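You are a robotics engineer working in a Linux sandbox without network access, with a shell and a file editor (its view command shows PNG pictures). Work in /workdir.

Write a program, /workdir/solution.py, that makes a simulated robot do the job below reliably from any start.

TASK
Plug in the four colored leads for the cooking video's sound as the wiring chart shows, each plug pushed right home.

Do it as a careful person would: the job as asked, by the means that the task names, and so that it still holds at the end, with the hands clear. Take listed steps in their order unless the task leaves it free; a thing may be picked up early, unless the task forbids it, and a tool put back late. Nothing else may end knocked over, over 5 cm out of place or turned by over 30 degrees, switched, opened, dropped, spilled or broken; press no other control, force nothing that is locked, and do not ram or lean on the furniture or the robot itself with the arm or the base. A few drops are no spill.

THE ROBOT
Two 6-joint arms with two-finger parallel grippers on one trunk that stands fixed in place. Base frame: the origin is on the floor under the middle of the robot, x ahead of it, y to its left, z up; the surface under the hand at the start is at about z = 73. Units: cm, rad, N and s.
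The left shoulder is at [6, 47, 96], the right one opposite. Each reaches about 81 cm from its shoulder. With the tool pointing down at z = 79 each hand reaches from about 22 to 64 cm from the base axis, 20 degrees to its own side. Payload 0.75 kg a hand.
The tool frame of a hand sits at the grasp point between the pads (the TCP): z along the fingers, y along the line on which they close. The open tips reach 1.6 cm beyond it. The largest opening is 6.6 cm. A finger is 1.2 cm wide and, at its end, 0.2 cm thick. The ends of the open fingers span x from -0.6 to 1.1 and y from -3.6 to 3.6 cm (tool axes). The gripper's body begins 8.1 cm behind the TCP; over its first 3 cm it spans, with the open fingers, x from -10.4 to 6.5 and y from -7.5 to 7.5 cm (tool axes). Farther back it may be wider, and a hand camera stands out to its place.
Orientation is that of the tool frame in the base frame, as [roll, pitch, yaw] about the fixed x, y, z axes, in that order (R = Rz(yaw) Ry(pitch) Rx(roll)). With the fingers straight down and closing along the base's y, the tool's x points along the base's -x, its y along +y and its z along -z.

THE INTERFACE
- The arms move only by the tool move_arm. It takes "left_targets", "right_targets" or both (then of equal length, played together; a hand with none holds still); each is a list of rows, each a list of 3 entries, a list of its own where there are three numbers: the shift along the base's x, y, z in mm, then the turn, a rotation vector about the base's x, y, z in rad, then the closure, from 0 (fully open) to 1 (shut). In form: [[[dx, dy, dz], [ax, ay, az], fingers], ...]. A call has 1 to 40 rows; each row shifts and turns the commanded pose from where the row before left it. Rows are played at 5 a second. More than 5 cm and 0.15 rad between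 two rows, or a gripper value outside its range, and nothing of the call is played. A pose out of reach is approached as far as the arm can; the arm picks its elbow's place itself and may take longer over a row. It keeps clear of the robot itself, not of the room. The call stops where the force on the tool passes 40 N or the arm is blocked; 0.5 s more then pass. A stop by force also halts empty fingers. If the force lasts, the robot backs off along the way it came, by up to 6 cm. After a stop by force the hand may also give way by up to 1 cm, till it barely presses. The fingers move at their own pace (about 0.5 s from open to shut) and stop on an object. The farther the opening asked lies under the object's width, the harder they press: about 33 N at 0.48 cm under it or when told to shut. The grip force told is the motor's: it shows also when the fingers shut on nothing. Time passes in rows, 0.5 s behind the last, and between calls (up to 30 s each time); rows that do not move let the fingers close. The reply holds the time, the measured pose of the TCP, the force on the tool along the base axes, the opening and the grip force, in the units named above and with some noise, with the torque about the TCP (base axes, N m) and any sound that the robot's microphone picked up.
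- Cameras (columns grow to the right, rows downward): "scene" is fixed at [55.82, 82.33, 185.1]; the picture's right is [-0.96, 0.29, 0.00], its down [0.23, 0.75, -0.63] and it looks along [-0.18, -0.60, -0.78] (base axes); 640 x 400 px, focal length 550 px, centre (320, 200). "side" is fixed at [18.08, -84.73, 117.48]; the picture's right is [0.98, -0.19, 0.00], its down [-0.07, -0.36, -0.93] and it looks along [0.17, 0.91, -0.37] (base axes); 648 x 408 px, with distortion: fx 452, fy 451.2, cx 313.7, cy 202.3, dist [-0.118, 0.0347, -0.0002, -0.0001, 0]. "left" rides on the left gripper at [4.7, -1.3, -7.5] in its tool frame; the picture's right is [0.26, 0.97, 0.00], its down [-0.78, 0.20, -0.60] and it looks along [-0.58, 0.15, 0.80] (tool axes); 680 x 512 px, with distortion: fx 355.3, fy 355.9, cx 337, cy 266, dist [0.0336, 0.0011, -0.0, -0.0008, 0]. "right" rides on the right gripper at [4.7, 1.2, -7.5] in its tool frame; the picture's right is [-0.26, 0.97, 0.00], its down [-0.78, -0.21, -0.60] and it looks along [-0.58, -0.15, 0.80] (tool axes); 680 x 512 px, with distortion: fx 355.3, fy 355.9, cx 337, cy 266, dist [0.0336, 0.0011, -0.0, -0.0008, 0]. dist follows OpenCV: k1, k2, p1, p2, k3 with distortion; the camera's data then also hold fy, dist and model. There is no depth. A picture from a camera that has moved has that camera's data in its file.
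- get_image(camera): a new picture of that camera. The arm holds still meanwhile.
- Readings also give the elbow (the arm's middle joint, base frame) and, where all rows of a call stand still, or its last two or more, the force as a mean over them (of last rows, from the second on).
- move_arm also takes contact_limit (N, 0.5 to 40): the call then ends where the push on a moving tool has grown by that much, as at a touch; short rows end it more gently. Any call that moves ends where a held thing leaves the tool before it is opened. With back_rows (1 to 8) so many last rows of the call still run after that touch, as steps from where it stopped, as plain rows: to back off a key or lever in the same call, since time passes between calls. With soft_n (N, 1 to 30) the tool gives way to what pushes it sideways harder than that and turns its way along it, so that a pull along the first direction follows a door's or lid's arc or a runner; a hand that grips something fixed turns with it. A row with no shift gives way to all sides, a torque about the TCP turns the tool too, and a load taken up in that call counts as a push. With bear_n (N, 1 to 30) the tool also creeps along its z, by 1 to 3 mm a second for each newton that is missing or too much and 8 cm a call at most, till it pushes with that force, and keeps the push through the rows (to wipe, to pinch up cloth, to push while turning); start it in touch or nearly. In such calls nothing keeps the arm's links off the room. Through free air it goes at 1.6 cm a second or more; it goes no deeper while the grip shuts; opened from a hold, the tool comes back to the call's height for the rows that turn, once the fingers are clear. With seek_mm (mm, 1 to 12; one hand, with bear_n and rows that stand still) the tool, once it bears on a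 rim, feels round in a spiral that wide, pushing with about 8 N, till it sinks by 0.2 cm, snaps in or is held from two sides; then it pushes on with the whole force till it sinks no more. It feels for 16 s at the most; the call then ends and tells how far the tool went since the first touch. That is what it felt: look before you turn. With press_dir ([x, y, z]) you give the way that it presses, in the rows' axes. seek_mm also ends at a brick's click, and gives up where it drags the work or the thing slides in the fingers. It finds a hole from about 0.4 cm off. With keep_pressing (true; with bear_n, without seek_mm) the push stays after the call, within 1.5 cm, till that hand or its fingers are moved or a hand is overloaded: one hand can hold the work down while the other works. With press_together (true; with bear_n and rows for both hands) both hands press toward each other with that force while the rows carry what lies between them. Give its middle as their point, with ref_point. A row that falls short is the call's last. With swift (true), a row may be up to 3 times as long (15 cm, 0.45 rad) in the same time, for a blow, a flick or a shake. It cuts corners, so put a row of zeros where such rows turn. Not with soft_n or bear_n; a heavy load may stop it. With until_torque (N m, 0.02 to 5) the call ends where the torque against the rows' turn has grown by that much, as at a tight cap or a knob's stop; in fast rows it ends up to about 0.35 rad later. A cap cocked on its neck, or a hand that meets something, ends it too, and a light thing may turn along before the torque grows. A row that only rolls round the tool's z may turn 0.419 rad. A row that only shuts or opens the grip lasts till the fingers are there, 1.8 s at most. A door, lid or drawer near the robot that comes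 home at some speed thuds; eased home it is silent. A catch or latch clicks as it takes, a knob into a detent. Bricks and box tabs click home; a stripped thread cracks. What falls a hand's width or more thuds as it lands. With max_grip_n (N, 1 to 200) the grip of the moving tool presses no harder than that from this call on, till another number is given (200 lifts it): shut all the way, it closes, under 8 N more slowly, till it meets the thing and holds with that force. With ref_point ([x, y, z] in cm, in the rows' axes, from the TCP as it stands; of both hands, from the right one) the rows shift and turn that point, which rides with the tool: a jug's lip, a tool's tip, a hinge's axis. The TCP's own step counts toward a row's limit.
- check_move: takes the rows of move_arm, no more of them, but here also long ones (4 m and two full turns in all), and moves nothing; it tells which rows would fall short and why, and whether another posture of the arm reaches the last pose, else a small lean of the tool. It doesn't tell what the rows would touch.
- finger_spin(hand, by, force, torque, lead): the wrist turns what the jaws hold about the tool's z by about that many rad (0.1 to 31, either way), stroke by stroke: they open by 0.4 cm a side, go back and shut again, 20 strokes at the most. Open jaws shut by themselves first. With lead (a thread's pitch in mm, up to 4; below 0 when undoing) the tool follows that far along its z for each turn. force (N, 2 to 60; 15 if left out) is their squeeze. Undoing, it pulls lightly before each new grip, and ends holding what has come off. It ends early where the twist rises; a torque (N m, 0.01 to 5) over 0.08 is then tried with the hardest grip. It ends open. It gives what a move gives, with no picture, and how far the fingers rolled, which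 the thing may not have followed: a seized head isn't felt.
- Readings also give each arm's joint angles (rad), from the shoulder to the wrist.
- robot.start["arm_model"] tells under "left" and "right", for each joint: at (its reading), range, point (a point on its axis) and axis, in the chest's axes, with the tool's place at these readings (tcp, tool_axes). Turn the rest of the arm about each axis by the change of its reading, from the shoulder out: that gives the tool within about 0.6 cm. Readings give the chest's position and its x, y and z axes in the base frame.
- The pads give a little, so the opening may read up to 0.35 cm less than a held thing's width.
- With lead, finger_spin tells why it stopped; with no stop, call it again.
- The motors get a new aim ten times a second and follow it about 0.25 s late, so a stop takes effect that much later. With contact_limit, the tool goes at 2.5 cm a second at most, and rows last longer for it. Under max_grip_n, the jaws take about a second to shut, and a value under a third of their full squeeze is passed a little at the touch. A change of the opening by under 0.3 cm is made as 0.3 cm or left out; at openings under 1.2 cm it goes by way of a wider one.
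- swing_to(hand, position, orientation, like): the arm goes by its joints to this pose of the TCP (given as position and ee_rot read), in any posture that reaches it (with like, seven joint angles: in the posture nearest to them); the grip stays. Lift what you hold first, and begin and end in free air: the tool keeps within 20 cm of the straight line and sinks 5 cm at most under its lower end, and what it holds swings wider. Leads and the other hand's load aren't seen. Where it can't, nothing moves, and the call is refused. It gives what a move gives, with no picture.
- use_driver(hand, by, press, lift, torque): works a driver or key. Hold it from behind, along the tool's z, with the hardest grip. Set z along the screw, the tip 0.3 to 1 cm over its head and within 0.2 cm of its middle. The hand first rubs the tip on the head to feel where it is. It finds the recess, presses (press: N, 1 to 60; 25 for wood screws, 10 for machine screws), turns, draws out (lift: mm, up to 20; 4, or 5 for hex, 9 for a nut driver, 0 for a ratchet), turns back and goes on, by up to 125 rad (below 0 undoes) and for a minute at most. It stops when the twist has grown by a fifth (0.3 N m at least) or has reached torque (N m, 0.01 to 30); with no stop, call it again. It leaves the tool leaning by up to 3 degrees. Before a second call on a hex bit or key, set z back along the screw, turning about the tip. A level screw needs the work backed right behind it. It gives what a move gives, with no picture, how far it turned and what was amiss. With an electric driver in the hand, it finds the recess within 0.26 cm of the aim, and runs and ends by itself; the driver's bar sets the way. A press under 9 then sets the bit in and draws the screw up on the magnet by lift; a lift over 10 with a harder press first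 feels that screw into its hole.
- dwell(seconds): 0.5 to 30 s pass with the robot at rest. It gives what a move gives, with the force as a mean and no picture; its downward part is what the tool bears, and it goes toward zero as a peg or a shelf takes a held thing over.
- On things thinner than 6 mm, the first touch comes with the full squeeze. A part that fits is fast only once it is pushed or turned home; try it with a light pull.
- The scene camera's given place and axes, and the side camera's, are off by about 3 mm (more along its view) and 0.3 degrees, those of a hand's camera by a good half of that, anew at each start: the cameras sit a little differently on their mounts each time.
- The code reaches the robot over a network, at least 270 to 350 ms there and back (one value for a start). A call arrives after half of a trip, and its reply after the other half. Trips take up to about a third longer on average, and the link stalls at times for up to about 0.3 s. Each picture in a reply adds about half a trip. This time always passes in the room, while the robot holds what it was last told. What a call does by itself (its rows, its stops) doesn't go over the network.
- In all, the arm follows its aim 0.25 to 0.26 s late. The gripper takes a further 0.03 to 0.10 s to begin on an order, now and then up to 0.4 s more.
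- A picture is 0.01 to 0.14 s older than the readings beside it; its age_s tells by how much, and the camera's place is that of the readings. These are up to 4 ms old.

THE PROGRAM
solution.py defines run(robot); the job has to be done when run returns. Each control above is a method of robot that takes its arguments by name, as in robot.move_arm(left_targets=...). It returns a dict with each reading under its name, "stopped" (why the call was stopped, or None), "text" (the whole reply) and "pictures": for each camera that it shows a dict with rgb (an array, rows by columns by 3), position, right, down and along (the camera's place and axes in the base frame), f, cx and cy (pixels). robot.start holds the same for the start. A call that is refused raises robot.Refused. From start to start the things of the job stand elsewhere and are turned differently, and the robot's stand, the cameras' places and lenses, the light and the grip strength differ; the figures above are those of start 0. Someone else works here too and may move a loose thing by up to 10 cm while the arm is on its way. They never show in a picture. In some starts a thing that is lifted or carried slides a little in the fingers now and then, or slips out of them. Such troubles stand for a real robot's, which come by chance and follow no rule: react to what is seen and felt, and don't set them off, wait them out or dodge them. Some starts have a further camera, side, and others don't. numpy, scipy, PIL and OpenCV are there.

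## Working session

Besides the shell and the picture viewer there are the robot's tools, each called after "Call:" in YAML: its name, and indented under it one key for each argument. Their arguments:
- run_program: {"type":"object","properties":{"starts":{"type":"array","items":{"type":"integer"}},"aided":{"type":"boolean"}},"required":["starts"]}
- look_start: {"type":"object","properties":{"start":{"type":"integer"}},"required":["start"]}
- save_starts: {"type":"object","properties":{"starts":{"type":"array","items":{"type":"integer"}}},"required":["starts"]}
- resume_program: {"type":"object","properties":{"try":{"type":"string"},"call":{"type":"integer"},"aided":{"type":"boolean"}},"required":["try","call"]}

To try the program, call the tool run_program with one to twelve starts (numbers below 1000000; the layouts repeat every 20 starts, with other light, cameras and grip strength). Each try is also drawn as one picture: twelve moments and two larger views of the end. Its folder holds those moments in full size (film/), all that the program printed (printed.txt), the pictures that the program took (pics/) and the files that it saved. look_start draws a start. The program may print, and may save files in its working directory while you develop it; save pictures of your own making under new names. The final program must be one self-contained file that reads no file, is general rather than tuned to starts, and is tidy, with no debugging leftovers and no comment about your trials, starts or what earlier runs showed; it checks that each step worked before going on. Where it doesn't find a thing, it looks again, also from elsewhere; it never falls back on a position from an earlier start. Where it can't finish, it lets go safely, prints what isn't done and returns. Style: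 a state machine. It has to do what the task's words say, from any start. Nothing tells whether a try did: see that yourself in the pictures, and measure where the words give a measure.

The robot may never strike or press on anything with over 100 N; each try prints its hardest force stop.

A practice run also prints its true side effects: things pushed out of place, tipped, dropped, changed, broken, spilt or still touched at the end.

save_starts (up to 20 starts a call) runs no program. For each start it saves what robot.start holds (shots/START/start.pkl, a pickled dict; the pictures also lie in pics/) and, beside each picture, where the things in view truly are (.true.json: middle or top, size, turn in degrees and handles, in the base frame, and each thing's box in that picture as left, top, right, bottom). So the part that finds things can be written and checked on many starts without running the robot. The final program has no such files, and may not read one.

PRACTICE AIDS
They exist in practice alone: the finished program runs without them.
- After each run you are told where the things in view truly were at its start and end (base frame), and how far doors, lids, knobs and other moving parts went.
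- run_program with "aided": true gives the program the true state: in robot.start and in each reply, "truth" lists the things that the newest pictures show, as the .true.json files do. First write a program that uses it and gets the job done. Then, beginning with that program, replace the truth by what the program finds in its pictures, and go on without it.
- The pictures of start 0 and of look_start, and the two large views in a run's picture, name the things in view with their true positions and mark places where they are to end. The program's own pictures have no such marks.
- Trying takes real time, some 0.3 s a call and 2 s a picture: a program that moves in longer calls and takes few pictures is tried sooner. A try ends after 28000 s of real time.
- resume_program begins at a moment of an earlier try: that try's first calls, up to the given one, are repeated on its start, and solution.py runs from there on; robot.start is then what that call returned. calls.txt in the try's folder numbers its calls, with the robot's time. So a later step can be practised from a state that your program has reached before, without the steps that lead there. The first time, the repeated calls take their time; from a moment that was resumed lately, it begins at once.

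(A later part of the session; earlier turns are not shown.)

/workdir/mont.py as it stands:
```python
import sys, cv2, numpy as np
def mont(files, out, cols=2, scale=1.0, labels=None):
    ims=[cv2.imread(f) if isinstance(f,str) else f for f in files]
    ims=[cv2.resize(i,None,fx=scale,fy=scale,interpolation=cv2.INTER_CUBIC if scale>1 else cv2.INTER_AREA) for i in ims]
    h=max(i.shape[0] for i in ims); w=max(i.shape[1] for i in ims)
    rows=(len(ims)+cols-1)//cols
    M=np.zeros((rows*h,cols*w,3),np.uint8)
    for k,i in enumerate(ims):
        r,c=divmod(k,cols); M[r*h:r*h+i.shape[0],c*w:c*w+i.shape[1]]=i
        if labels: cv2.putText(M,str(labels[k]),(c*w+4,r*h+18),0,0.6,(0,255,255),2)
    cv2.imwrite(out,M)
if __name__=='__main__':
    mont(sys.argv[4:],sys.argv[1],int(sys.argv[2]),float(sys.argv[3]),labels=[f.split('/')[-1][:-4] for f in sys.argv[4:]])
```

Call:
run_program:
  starts: [0]
  aided: true

```text
start 0: the program ran to its end; ended at 201 s after 145 calls; force stops 0; side effects: none; picture: runs/005_start0/film.png
truly, at the start (base frame, cm): red lead middle [24.9, 27.4, 73.1]; red plug middle [36.7, 32.1, 73.7], turned -86.0 degrees; red plug middle [37.2, 24.1, 73.7], turned -86.0 degrees; blue lead middle [29.2, 7.8, 73.4]; blue plug middle [42.0, 14.8, 73.7], turned -77.0 degrees; blue plug middle [40.4, 5.7, 73.8], turned -80.0 degrees; green lead middle [33.5, -5.4, 73.3]; green plug middle [45.5, -6.2, 73.6], turned -112.0 degrees; green plug middle [42.3, -13.5, 73.6], turned -113.0 degrees; yellow lead middle [27.8, -23.8, 73.2]; yellow plug middle [39.0, -27.6, 73.6], turned -128.0 degrees; yellow plug middle [34.1, -33.8, 73.6], turned -128.0 degrees; mixer line knob middle [57.0, 0.9, 81.4], turned to 0.0 degrees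 (shut 0.0, open 270.0); mixer phones knob middle [57.0, 4.9, 81.4], turned to 0.0 degrees (shut 0.0, open 270.0); second mixer knob middle [57.0, 8.8, 81.4], turned to 0.0 degrees (shut 0.0, open 270.0); first mixer knob middle [57.0, 12.8, 81.4], turned to 0.0 degrees (shut 0.0, open 270.0)
truly, at the end (base frame, cm): red lead middle [33.7, 18.6, 74.1]; red plug middle [36.8, 32.4, 73.7], turned -49.0 degrees; red plug middle [52.3, 14.0, 77.6], turned -90.0 degrees; blue lead middle [35.6, 19.8, 74.2]; blue plug middle [52.3, 24.0, 77.6], turned -90.0 degrees; blue plug middle [40.5, 5.3, 73.7], turned -141.0 degrees; green lead middle [37.7, -9.3, 74.1]; green plug middle [45.5, -6.2, 73.6], turned -111.0 degrees; green plug middle [51.4, -15.3, 77.6], turned -90.0 degrees; yellow lead middle [34.7, -14.2, 74.3]; yellow plug middle [50.9, -6.0, 77.7], turned -91.0 degrees; yellow plug middle [34.4, -33.5, 73.6], turned -169.0 degrees; bean jar middle [30.6, -47.5, 78.2], turned -107.0 degrees; bean jar middle [30.6, -56.5, 78.2], turned -90.0 degrees; bean jar middle [30.6, -65.5, 78.2], turned -73.0 degrees; jar rack middle [48.3, -60.0, 79.2], turned -90.0 degrees
truly, parts that move: mixer line knob turns from 0 (shut) to 270 (open) degrees: 0 at the start, 0 to 0 on the way, 0 at the end; mixer phones knob turns from 0 (shut) to 270 (open) degrees: 0 at the start, 0 to 0 on the way, 0 at the end; second mixer knob turns from 0 (shut) to 270 (open) degrees: 0 at the start, 0 to 0 on the way, 0 at the end; first mixer knob turns from 0 (shut) to 270 (open) degrees: 0 at the start, 0 to 0 on the way, 0 at the end
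.06, 0.02] gap 2.68 0.1 None [ 0.71  0.78  1.34 -0.36  0.84  0.87]
back [ -4.83 -28.93  10.76]  F [ 6.9  6.1 -1.8] [-0.01, -0.01, 0.11] gap 2.68 0.0 None [ 0.75  0.63  1.43 -0.35  0.91  0.88]
hover [-14.18 -41.17   5.61] [-0.05  0.01  0.08  0.42  0.08  0.13] F [-3.7 -3.3  1.1] [-0.03, -0.05, -0.06] gap 3.58 0.1 None [ 0.83  0.47  2.05 -0.9   0.78  2.16]
low [-14.26 -41.11   2.  ] [ 0.03 -0.05 -0.32 -0.33 -0.09 -0.04] F [-1.8 -2.5  2.1] [-0.07, 0.03, -0.02] gap 3.58 0.1 None [ 0.83  0.57  2.05 -0.98  0.71  2.26]
down [-14.25 -41.09   1.92] [ 0.01 -0.07 -0.23  0.1   0.52 -0.24] F [-5.7 -4.3 10.5] [0.0, 0.14, 0.07] gap 3.64 1.8 None [ 0.84  0.58  2.05 -1.    0.71  2.28]
shut [-14.25 -41.05   1.91] [ 0.01 -0.11 -0.23  0.1   0.51 -0.18] F [-3.6 -5.  10.8] [0.02, 0.06, 0.08] gap 1.19 32.4 None [ 0.84  0.58  2.05 -1.    0.71  2.28]
lift [-14.45 -41.07   7.63]  F [-0.1  0.3 -4.5] [0.03, -0.03, -0.01] gap 1.19 33.1 None [ 0.84  0.42  2.05 -0.85  0.82  2.1 ]
front [ -5.72 -18.86   5.97] [-0.06  0.06  0.    0.08  0.09  0.25] F [ 6.7  8.  -3.8] [0.0, 0.01, 0.03] gap 1.19 33.3 None [ 0.96  0.88  1.21 -0.67  0.84  1.33]
rings [(6, np.float64(1.6))] misfit 1.0
near [ -4.8  -20.08   5.89] [ 0.02  0.08  0.08  0.05 -0.03 -0.01] F [ 4.6  6.6 -4.3] [0.01, -0.02, -0.02] gap 1.19 33.2 None [ 0.93  0.86  1.24 -0.67  0.82  1.31]
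near [ -4.77 -20.04   5.95] [-0.01  0.04  0.02 -0.15 -0.14  0.03] F [1.1 0.4 1.1] [-0.04, -0.02, 0.08] gap 1.19 32.9 None [ 0.93  0.86  1.24 -0.66  0.82  1.3 ]
nearer [ -3.52 -20.     6.24] [-0.07 -0.   -0.26 -0.02 -0.03  0.3 ] F [-6.9 -7.9  1. ] [0.08, -0.02, -0.04] gap 1.19 32.6 None [ 0.91  0.89  1.18 -0.65  0.84  1.27]
seek [ -2.65 -19.77   6.09] [ 0.37 -0.23 -0.12  1.32 -2.   -0.07] F [-2.5 -4.5  0.3] [0.09, -0.13, 0.01] gap 1.19 32.8 stopped in row 5 (right hand): it sank and bears again, or is held from two sides; the commanded pose is now the measured one [ 0.89  0.94  1.07 -0.59  0.91  1.18]
['time_s: 191.3', "right joints allow a turn about the tool's z of: [1.745, -4.189]", 'the right tool went since the first touch: [0.32, 0.03, 0.04]', 'stopped in row 5 (right hand): it sank and bears again, or is held from two sides; the commanded pose is now the measured one']
open [ -2.75 -19.79   6.04] [ 0.47 -0.21 -0.07  1.32 -2.41  0.18] F [-5.  -5.6  0.8] [0.06, -0.04, 0.0] gap 2.68 0.2 None [ 0.89  0.94  1.07 -0.58  0.92  1.17]
back [ -5.85 -19.49  10.84]  F [ 5.7  8.3 -2. ] [-0.01, -0.06, 0.14] gap 2.68 0.1 None [ 0.94  0.79  1.18 -0.57  0.97  1.19]
```

```bash
cd /workdir; cat runs/005_start0/printed.txt; ls runs/005_start0/pics/*.png | xargs -n1 basename | tr '\n' ' '
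```

```text
survey [-16.45  16.1   20.03] [ 0.45 -0.1  -0.03  0.48 -0.48  0.1 ] F [ 0.7 -1.5  2.1] [0.01, 0.08, 0.13] gap 6.6 0.0 None [ 0.56 -0.04  2.07 -0.1   0.96  0.6 ]
rings [(0, np.float64(9.1)), (1, np.float64(4.9)), (0, np.float64(28.0))] misfit 2674.9
survey [-15.76   4.07  19.86] [-0.24 -0.07  0.14 -0.37 -0.31  0.31] F [-4.6  5.  -0.1] [-0.06, 0.02, -0.05] gap 6.6 0.1 None [ 0.81  0.22  1.74 -0.14  1.07  0.87]
rings [(1, np.float64(10.3)), (2, np.float64(6.9)), (1, np.float64(27.5))] misfit 2796.3
survey [-16.01  -5.72  12.79] [ 0.01 -0.28  0.21 -0.18  0.49  0.11] F [-3.9  5.1  1.8] [0.09, 0.04, -0.01] gap 6.6 0.0 None [ 1.05  0.48  1.65 -0.52  0.85  1.37]
rings [(3, np.float64(12.2)), (4, np.float64(12.8)), (2, np.float64(13.0))] misfit 0.9
survey [-15.88   5.97  10.31] [-0.12  0.03 -0.31  0.06 -0.1   0.1 ] F [ 3.9 -4.9 -3.1] [0.07, 0.03, 0.01] gap 6.6 0.1 None [ 0.92  0.29  2.13 -0.87  0.55  1.58]
rings [(1, np.float64(1.6)), (2, np.float64(1.5))] misfit 0.5
survey [-16.09  16.04  12.37] [ 0.09 -0.04 -0.37  0.6   0.13 -0.38] F [ 3.5 -3.1 -2.6] [0.05, 0.02, 0.08] gap 6.6 0.1 None [ 0.66  0.05  2.35 -0.64  0.44  1.15]
rings [(0, np.float64(1.7)), (1, np.float64(1.4))] misfit 2.0
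[-52.66 -14.   -73.01  -0.     0.    -0.     0.27   0.    -0.07  -0.    -0.    -0.     0.    -0.    -0.     0.02   0.02   0.03  -0.01   0.02   0.04  -0.    -0.    -0.     0.     0.     0.     0.
   0.     0.     0.     0.     0.     0.     0.     0.     0.     0.     0.     0.     0.     0.  ]
hover [-12.41   0.39   5.61] [-0.01  0.01  0.04  0.13  0.08  0.32] F [ 2.7 -5.  -4. ] [0.06, -0.03, 0.01] gap 3.6 0.1 None [ 1.    0.6   1.81 -0.96  0.72  1.9 ]
low [-12.24   0.46   2.13] [-0.17 -0.06 -0.48 -0.11  0.06 -0.1 ] F [-3.2  3.8  4. ] [0.11, 0.01, 0.04] gap 3.6 0.1 None [ 0.99  0.7   1.79 -1.02  0.68  2.  ]
down [-12.25   0.45   1.9 ] [-0.17 -0.05 -0.25  0.25  0.45 -0.38] F [ 1.7 -1.6  4.7] [0.12, 0.0, 0.03] gap 3.6 0.1 None [ 0.99  0.7   1.8  -1.04  0.68  2.02]
shut [-12.32   0.39   1.92] [-0.1   0.01 -0.27  0.26  0.46 -0.21] F [ 1.8 -0.6  7.2] [0.04, -0.06, 0.05] gap 1.4 32.8 None [ 1.    0.7   1.8  -1.04  0.68  2.02]
lift [-12.65   0.49   7.2 ]  F [ 2.6 -2.6 -4.8] [-0.08, -0.04, -0.01] gap 1.4 33.5 None [ 1.    0.56  1.82 -0.91  0.75  1.85]
front [-7.71  8.8   5.87] [ 0.02 -0.02  0.01  0.07  0.03  0.14] F [ 1.2 -0.3  2.3] [-0.07, 0.05, -0.04] gap 1.4 33.2 None [ 0.73  0.48  2.05 -1.29  0.39  1.83]
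rings [(1, np.float64(2.0))] misfit 0.5
near [-6.64  9.95  5.83] [-0.05  0.03  0.05 -0.13 -0.09  0.26] F [-4.   3.5  2.1] [0.0, -0.02, 0.04] gap 1.4 33.0 None [ 0.69  0.49  2.04 -1.29  0.38  1.8 ]
near [-6.68  9.94  5.84] [-0.01  0.04  0.04 -0.28 -0.12  0.17] F [ 5.  -2.6 -4.2] [-0.01, -0.01, -0.12] gap 1.4 33.3 None [ 0.69  0.49  2.04 -1.28  0.38  1.79]
nearer [-5.56  9.82  5.86] [ 0.07  0.16  0.02  0.44  0.06 -0.31] F [-4.4  2.4  1.8] [0.01, -0.02, 0.05] gap 1.4 33.3 None [ 0.67  0.51  2.   -1.26  0.37  1.77]
seek [-1.92  9.68  5.78] [-0.26  0.3   0.1  -0.56 -1.07  0.14] F [-1.4 -0.6  3.3] [0.12, 0.08, 0.01] gap 1.38 32.9 stopped in row 5 (left hand): it sank and bears again, or is held from two sides; the commanded pose is now the measured one [ 0.62  0.57  1.86 -1.04  0.38  1.47]
['time_s: 43.7', "left joints allow a turn about the tool's z of: [4.538, -1.571]", 'the left tool went since the first touch: [1.3, -0.05, -0.06]', 'heard: snap', 'stopped in row 5 (left hand): it sank and bears again, or is held from two sides; the commanded pose is now the measured one']
open [-2.05  9.71  5.69] [-0.14  0.27  0.19 -0.48 -1.49 -0.02] F [-2.5  1.1  0.2] [-0.03, 0.01, 0.03] gap 2.68 0.0 None [ 0.62  0.57  1.86 -1.02  0.38  1.46]
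back [-4.76  9.76 10.61]  F [ 4.6 -2.9 -4.3] [-0.1, -0.03, 0.04] gap 2.68 0.1 None [ 0.66  0.4   1.95 -0.89  0.45  1.35]
hover [-16.92   9.96   5.63] [-0.1   0.03  0.08  0.15 -0.01  0.21] F [-2.9  3.2  2. ] [0.05, 0.03, 0.09] gap 3.58 0.1 None [ 0.81  0.35  2.2  -0.66  0.44  1.4 ]
low [-17.09   9.89   2.18] [ 0.07  0.1  -0.47 -0.17  0.22 -0.06] F [-4.3  4.5  8.4] [0.14, 0.1, 0.01] gap 3.61 0.9 None [ 0.82  0.46  2.2  -0.83  0.37  1.6 ]
down [-17.03   9.87   2.04] [ 0.02  0.12 -0.33  0.03  0.26  0.01] F [-11.2   5.9  18.3] [0.6, 0.25, 0.26] gap 3.64 2.0 None [ 0.81  0.46  2.2  -0.84  0.36  1.61]
shut [-16.7   10.26   2.02] [-0.32 -0.27 -0.31 -0.07  0.23 -0.71] F [-9.2  8.1 19.6] [0.39, 0.2, 0.12] gap 1.4 33.0 None [ 0.8   0.46  2.19 -0.84  0.36  1.61]
lift [-16.88  10.13   7.52]  F [ 0.1  0.4 -4.5] [-0.05, -0.02, 0.04] gap 1.4 33.5 None [ 0.8   0.29  2.19 -0.6   0.49  1.34]
front [-7.3  -1.13  6.12] [ 0.09 -0.07 -0.16  0.22  0.03 -0.06] F [ 5.3 -6.3 -4.4] [0.06, 0.06, 0.06] gap 1.38 32.9 None [ 0.82  0.66  1.56 -0.41  0.7   1.06]
near [-6.17  0.19  6.17] [-0.03 -0.19 -0.2  -0.02 -0.11 -0.15] F [-0.3  0.1  0.9] [-0.02, 0.01, 0.08] gap 1.38 32.8 None [ 0.78  0.66  1.56 -0.4   0.7   1.02]
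near [-6.26 -0.03  5.83] [ 0.06  0.03  0.14 -0.07 -0.17  0.17] F [ 2.8 -4.8 -3.3] [-0.06, -0.06, 0.03] gap 1.38 33.0 None [ 0.78  0.67  1.56 -0.4   0.69  1.02]
nearer [-5.03  0.04  6.18] [ 0.03 -0.04 -0.21  0.07 -0.02 -0.33] F [-5.9  4.5  1.1] [-0.07, -0.01, 0.02] gap 1.38 32.8 None [ 0.77  0.69  1.51 -0.39  0.71  0.99]
seek [-1.56 -0.3   5.98] [-0.14  0.3  -0.01 -2.09 -4.47  1.23] F [ 2.2 -2.5  1.6] [0.01, -0.08, 0.04] gap 1.4 32.8 stopped in row 5 (left hand): it sank and bears again, or is held from two sides; the commanded pose is now the measured one [ 0.71  0.81  1.26 -0.28  0.89  0.8 ]
['time_s: 87.3', "left joints allow a turn about the tool's z of: [3.84, -2.269]", 'the left tool went since the first touch: [2.18, -0.01, 0.32]', 'heard: snap', 'stopped in row 5 (left hand): it sank and bears again, or is held from two sides; the commanded pose is now the measured one']
open [-1.57 -0.37  5.99] [-0.13  0.37 -0.02 -1.92 -4.37  1.16] F [-0.1  0.1  0. ] [-0.08, -0.01, 0.05] gap 2.68 0.0 None [ 0.71  0.81  1.26 -0.28  0.89  0.8 ]
back [-4.66 -0.55 10.78]  F [ 5.7 -5.3 -1.8] [-0.07, 0.0, -0.06] gap 2.68 0.1 None [ 0.76  0.66  1.37 -0.28  0.94  0.83]
survey [-16.25 -41.97  19.53] [ 0.25 -0.03  0.47  0.69 -0.73 -0.38] F [-4.  -3.8 -0.6] [-0.04, 0.1, 0.07] gap 6.6 0.0 None [ 0.61  0.02  2.02 -0.12  0.98  0.67]
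rings [(9, np.float64(16.3)), (8, np.float64(17.2))] misfit 2.0
survey [-16.   -30.02  19.73] [-0.    0.02  0.27  0.21  0.11  0.05] F [-3.5 -4.8  0.3] [0.09, 0.04, 0.08] gap 6.6 0.1 None [ 0.84  0.26  1.7  -0.21  1.08  0.9 ]
rings [(8, np.float64(0.9)), (7, np.float64(1.4)), (7, np.float64(25.2)), (8, np.float64(18.3))] misfit 5874.6
survey [-15.82 -18.35  12.75] [-0.18  0.35  0.25  0.1   0.35 -0.03] F [-2.9 -6.5  1.5] [-0.09, 0.03, 0.02] gap 6.6 0.0 None [ 1.08  0.59  1.47 -0.55  0.94  1.34]
rings [(7, np.float64(4.1)), (5, np.float64(8.3)), (6, np.float64(7.1))] misfit 3.1
survey [-15.86 -28.09  10.39] [-0.14  0.09 -0.39 -0.37 -0.34 -0.16] F [ 3.2  6.8 -2.3] [-0.09, 0.03, 0.0] gap 6.6 0.0 None [ 1.02  0.41  1.93 -0.83  0.66  1.6 ]
rings [(8, np.float64(2.7)), (7, np.float64(2.9))] misfit 3.2
survey [-16.04 -39.62  12.34] [ 0.04 -0.38 -0.34 -0.48  0.39  0.26] F [ 4.5  4.5 -3.3] [-0.04, -0.04, -0.04] gap 6.6 0.0 None [ 0.75  0.16  2.18 -0.52  0.59  1.11]
rings [(9, np.float64(1.3)), (8, np.float64(1.4))] misfit 2.2
hover [-11.05 -27.25   5.79] [-0.01  0.04 -0.08  0.02  0.07  0.32] F [ 4.1  7.5 -4.4] [0.05, 0.02, 0.08] gap 3.6 0.1 None [ 0.91  0.68  1.55 -0.53  0.89  1.62]
low [-11.02 -27.29   2.19] [-0.04  0.08 -0.49 -0.03  0.1   0.21] F [-4.5 -5.5  3.2] [-0.02, 0.04, -0.03] gap 3.6 0.0 None [ 0.91  0.76  1.55 -0.56  0.82  1.66]
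down [-10.97 -27.18   1.94] [-0.09 -0.03 -0.23 -0.18  0.19 -0.11] F [-6.7 -6.4  8.1] [-0.16, 0.12, -0.06] gap 3.64 1.7 None [ 0.91  0.76  1.55 -0.57  0.81  1.66]
shut [-10.93 -27.21   1.93] [-0.13 -0.   -0.22  0.11  0.18 -0.02] F [-6.  -6.6  8.9] [-0.15, 0.12, -0.12] gap 1.19 33.0 None [ 0.91  0.77  1.55 -0.57  0.81  1.66]
lift [-11.17 -27.12   7.46]  F [-0.9 -0.5 -4. ] [0.03, -0.08, -0.02] gap 1.19 33.4 None [ 0.91  0.65  1.54 -0.51  0.92  1.57]
front [ -5.77 -28.11   5.9 ] [-0.06  0.02  0.08 -0.21  0.15 -0.18] F [ 5.5  5.3 -2.5] [-0.05, 0.05, -0.06] gap 1.19 32.7 None [ 0.78  0.69  1.53 -0.46  0.72  1.06]
rings [(7, np.float64(4.7))] misfit 3.0
near [ -4.86 -29.49   5.92] [ 0.03  0.2   0.06  0.06 -0.22  0.2 ] F [-4.9 -4.7  2.4] [0.05, -0.02, -0.03] gap 1.19 32.9 None [ 0.75  0.69  1.52 -0.44  0.73  1.02]
near [ -4.83 -29.3    5.94] [-0.    0.01  0.05 -0.08  0.28  0.07] F [2.  1.5 2. ] [-0.04, 0.04, 0.04] gap 1.19 33.3 None [ 0.76  0.69  1.52 -0.46  0.72  1.03]
nearer [ -3.61 -29.48   6.06] [-0.02  0.19 -0.07 -0.02 -0.06  0.01] F [-6.9 -4.9  1.1] [0.05, -0.06, -0.02] gap 1.19 33.2 None [ 0.74  0.71  1.47 -0.43  0.75  0.99]
seek [ -1.9  -29.14   5.96] [-0.02 -0.15  0.02  1.19 -2.71 -1.61] F [ 0.4 -0.7  2.2] [0.05, -0.19, 0.01] gap 1.19 33.7 stopped in row 5 (right hand): it sank and bears again, or is held from two sides; the commanded pose is now the measured one [ 0.71  0.78  1.34 -0.36  0.85  0.86]
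['time_s: 147.8', "right joints allow a turn about the tool's z of: [2.094, -3.84]", 'the right tool went since the first touch: [0.87, -0.02, 0.06]', 'heard: snap', 'stopped in row 5 (right hand): it sank and bears again, or is held from two sides; the commanded pose is now the measured one']
open [ -1.88 -29.11   5.97] [-0.05 -0.18  0.01  1.08 -2.61 -1.58] F [0.7 0.5 0.6] [-0.02, 0.06, 0.02] gap 2.68 0.1 None [ 0.71  0.78  1.34 -0.36  0.84  0.87]
back [ -4.83 -28.93  10.76]  F [ 6.9  6.1 -1.8] [-0.01, -0.01, 0.11] gap 2.68 0.0 None [ 0.75  0.63  1.43 -0.35  0.91  0.88]
hover [-14.18 -41.17   5.61] [-0.05  0.01  0.08  0.42  0.08  0.13] F [-3.7 -3.3  1.1] [-0.03, -0.05, -0.06] gap 3.58 0.1 None [ 0.83  0.47  2.05 -0.9   0.78  2.16]
low [-14.26 -41.11   2.  ] [ 0.03 -0.05 -0.32 -0.33 -0.09 -0.04] F [-1.8 -2.5  2.1] [-0.07, 0.03, -0.02] gap 3.58 0.1 None [ 0.83  0.57  2.05 -0.98  0.71  2.26]
down [-14.25 -41.09   1.92] [ 0.01 -0.07 -0.23  0.1   0.52 -0.24] F [-5.7 -4.3 10.5] [0.0, 0.14, 0.07] gap 3.64 1.8 None [ 0.84  0.58  2.05 -1.    0.71  2.28]
shut [-14.25 -41.05   1.91] [ 0.01 -0.11 -0.23  0.1   0.51 -0.18] F [-3.6 -5.  10.8] [0.02, 0.06, 0.08] gap 1.19 32.4 None [ 0.84  0.58  2.05 -1.    0.71  2.28]
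lift [-14.45 -41.07   7.63]  F [-0.1  0.3 -4.5] [0.03, -0.03, -0.01] gap 1.19 33.1 None [ 0.84  0.42  2.05 -0.85  0.82  2.1 ]
front [ -5.72 -18.86   5.97] [-0.06  0.06  0.    0.08  0.09  0.25] F [ 6.7  8.  -3.8] [0.0, 0.01, 0.03] gap 1.19 33.3 None [ 0.96  0.88  1.21 -0.67  0.84  1.33]
rings [(6, np.float64(1.6))] misfit 1.0
near [ -4.8  -20.08   5.89] [ 0.02  0.08  0.08  0.05 -0.03 -0.01] F [ 4.6  6.6 -4.3] [0.01, -0.02, -0.02] gap 1.19 33.2 None [ 0.93  0.86  1.24 -0.67  0.82  1.31]
near [ -4.77 -20.04   5.95] [-0.01  0.04  0.02 -0.15 -0.14  0.03] F [1.1 0.4 1.1] [-0.04, -0.02, 0.08] gap 1.19 32.9 None [ 0.93  0.86  1.24 -0.66  0.82  1.3 ]
nearer [ -3.52 -20.     6.24] [-0.07 -0.   -0.26 -0.02 -0.03  0.3 ] F [-6.9 -7.9  1. ] [0.08, -0.02, -0.04] gap 1.19 32.6 None [ 0.91  0.89  1.18 -0.65  0.84  1.27]
seek [ -2.65 -19.77   6.09] [ 0.37 -0.23 -0.12  1.32 -2.   -0.07] F [-2.5 -4.5  0.3] [0.09, -0.13, 0.01] gap 1.19 32.8 stopped in row 5 (right hand): it sank and bears again, or is held from two sides; the commanded pose is now the measured one [ 0.89  0.94  1.07 -0.59  0.91  1.18]
['time_s: 191.3', "right joints allow a turn about the tool's z of: [1.745, -4.189]", 'the right tool went since the first touch: [0.32, 0.03, 0.04]', 'stopped in row 5 (right hand): it sank and bears again, or is held from two sides; the commanded pose is now the measured one']
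open [ -2.75 -19.79   6.04] [ 0.47 -0.21 -0.07  1.32 -2.41  0.18] F [-5.  -5.6  0.8] [0.06, -0.04, 0.0] gap 2.68 0.2 None [ 0.89  0.94  1.07 -0.58  0.92  1.17]
back [ -5.85 -19.49  10.84]  F [ 5.7  8.3 -2. ] [-0.01, -0.06, 0.14] gap 2.68 0.1 None [ 0.94  0.79  1.18 -0.57  0.97  1.19]
000_left.png 000_right.png 000_scene.png 000_side.png 004_left.png 006_left.png 009_left.png 011_left.png 014_left.png 019_left.png 022_left.png 024_left.png 027_left.png 030_left.png 034_left.png 036_left.png 039_left.png 040_side.png 042_left.png 046_left.png 049_left.png 053_left.png 055_left.png 057_left.png 062_left.png 071_left.png 073_left.png 076_left.png 077_side.png 079_left.png 083_left.png 087_right.png 089_right.png 092_right.png 094_right.png 097_right.png 101_right.png 105_right.png 107_right.png 109_right.png 115_right.png 123_right.png 125_right.png 128_right.png 129_side.png 131_right.png 134_right.png 138_right.png 141_right.png 143_right.png 145_right.png 150_right.png 158_right.png 160_right.png 163_right.png 164_side.png 166_right.png 169_right.png 
```

```bash
cd /workdir; cat > rv.py <<'E'
import sys,cv2,glob
from mont import mont
run=sys.argv[1]; cols=int(sys.argv[2]); sc=float(sys.argv[3])
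ims=[];lab=[]
for n in sys.argv[4:]:
    f=glob.glob(f'runs/{run}/pics/{int(n):03d}_*.png')[0]
    im=cv2.imread(f)
    if 'left' in f or 'right' in f: im=cv2.rotate(im,cv2.ROTATE_180)
    ims.append(im);lab.append(f.split('/')[-1][:-4])
mont(ims,'v/a.png',cols,sc,lab)
E
python3 rv.py 005_start0 3 0.9 19 22 24 27 30 34 39 42 46
```

```text
(no output)
```

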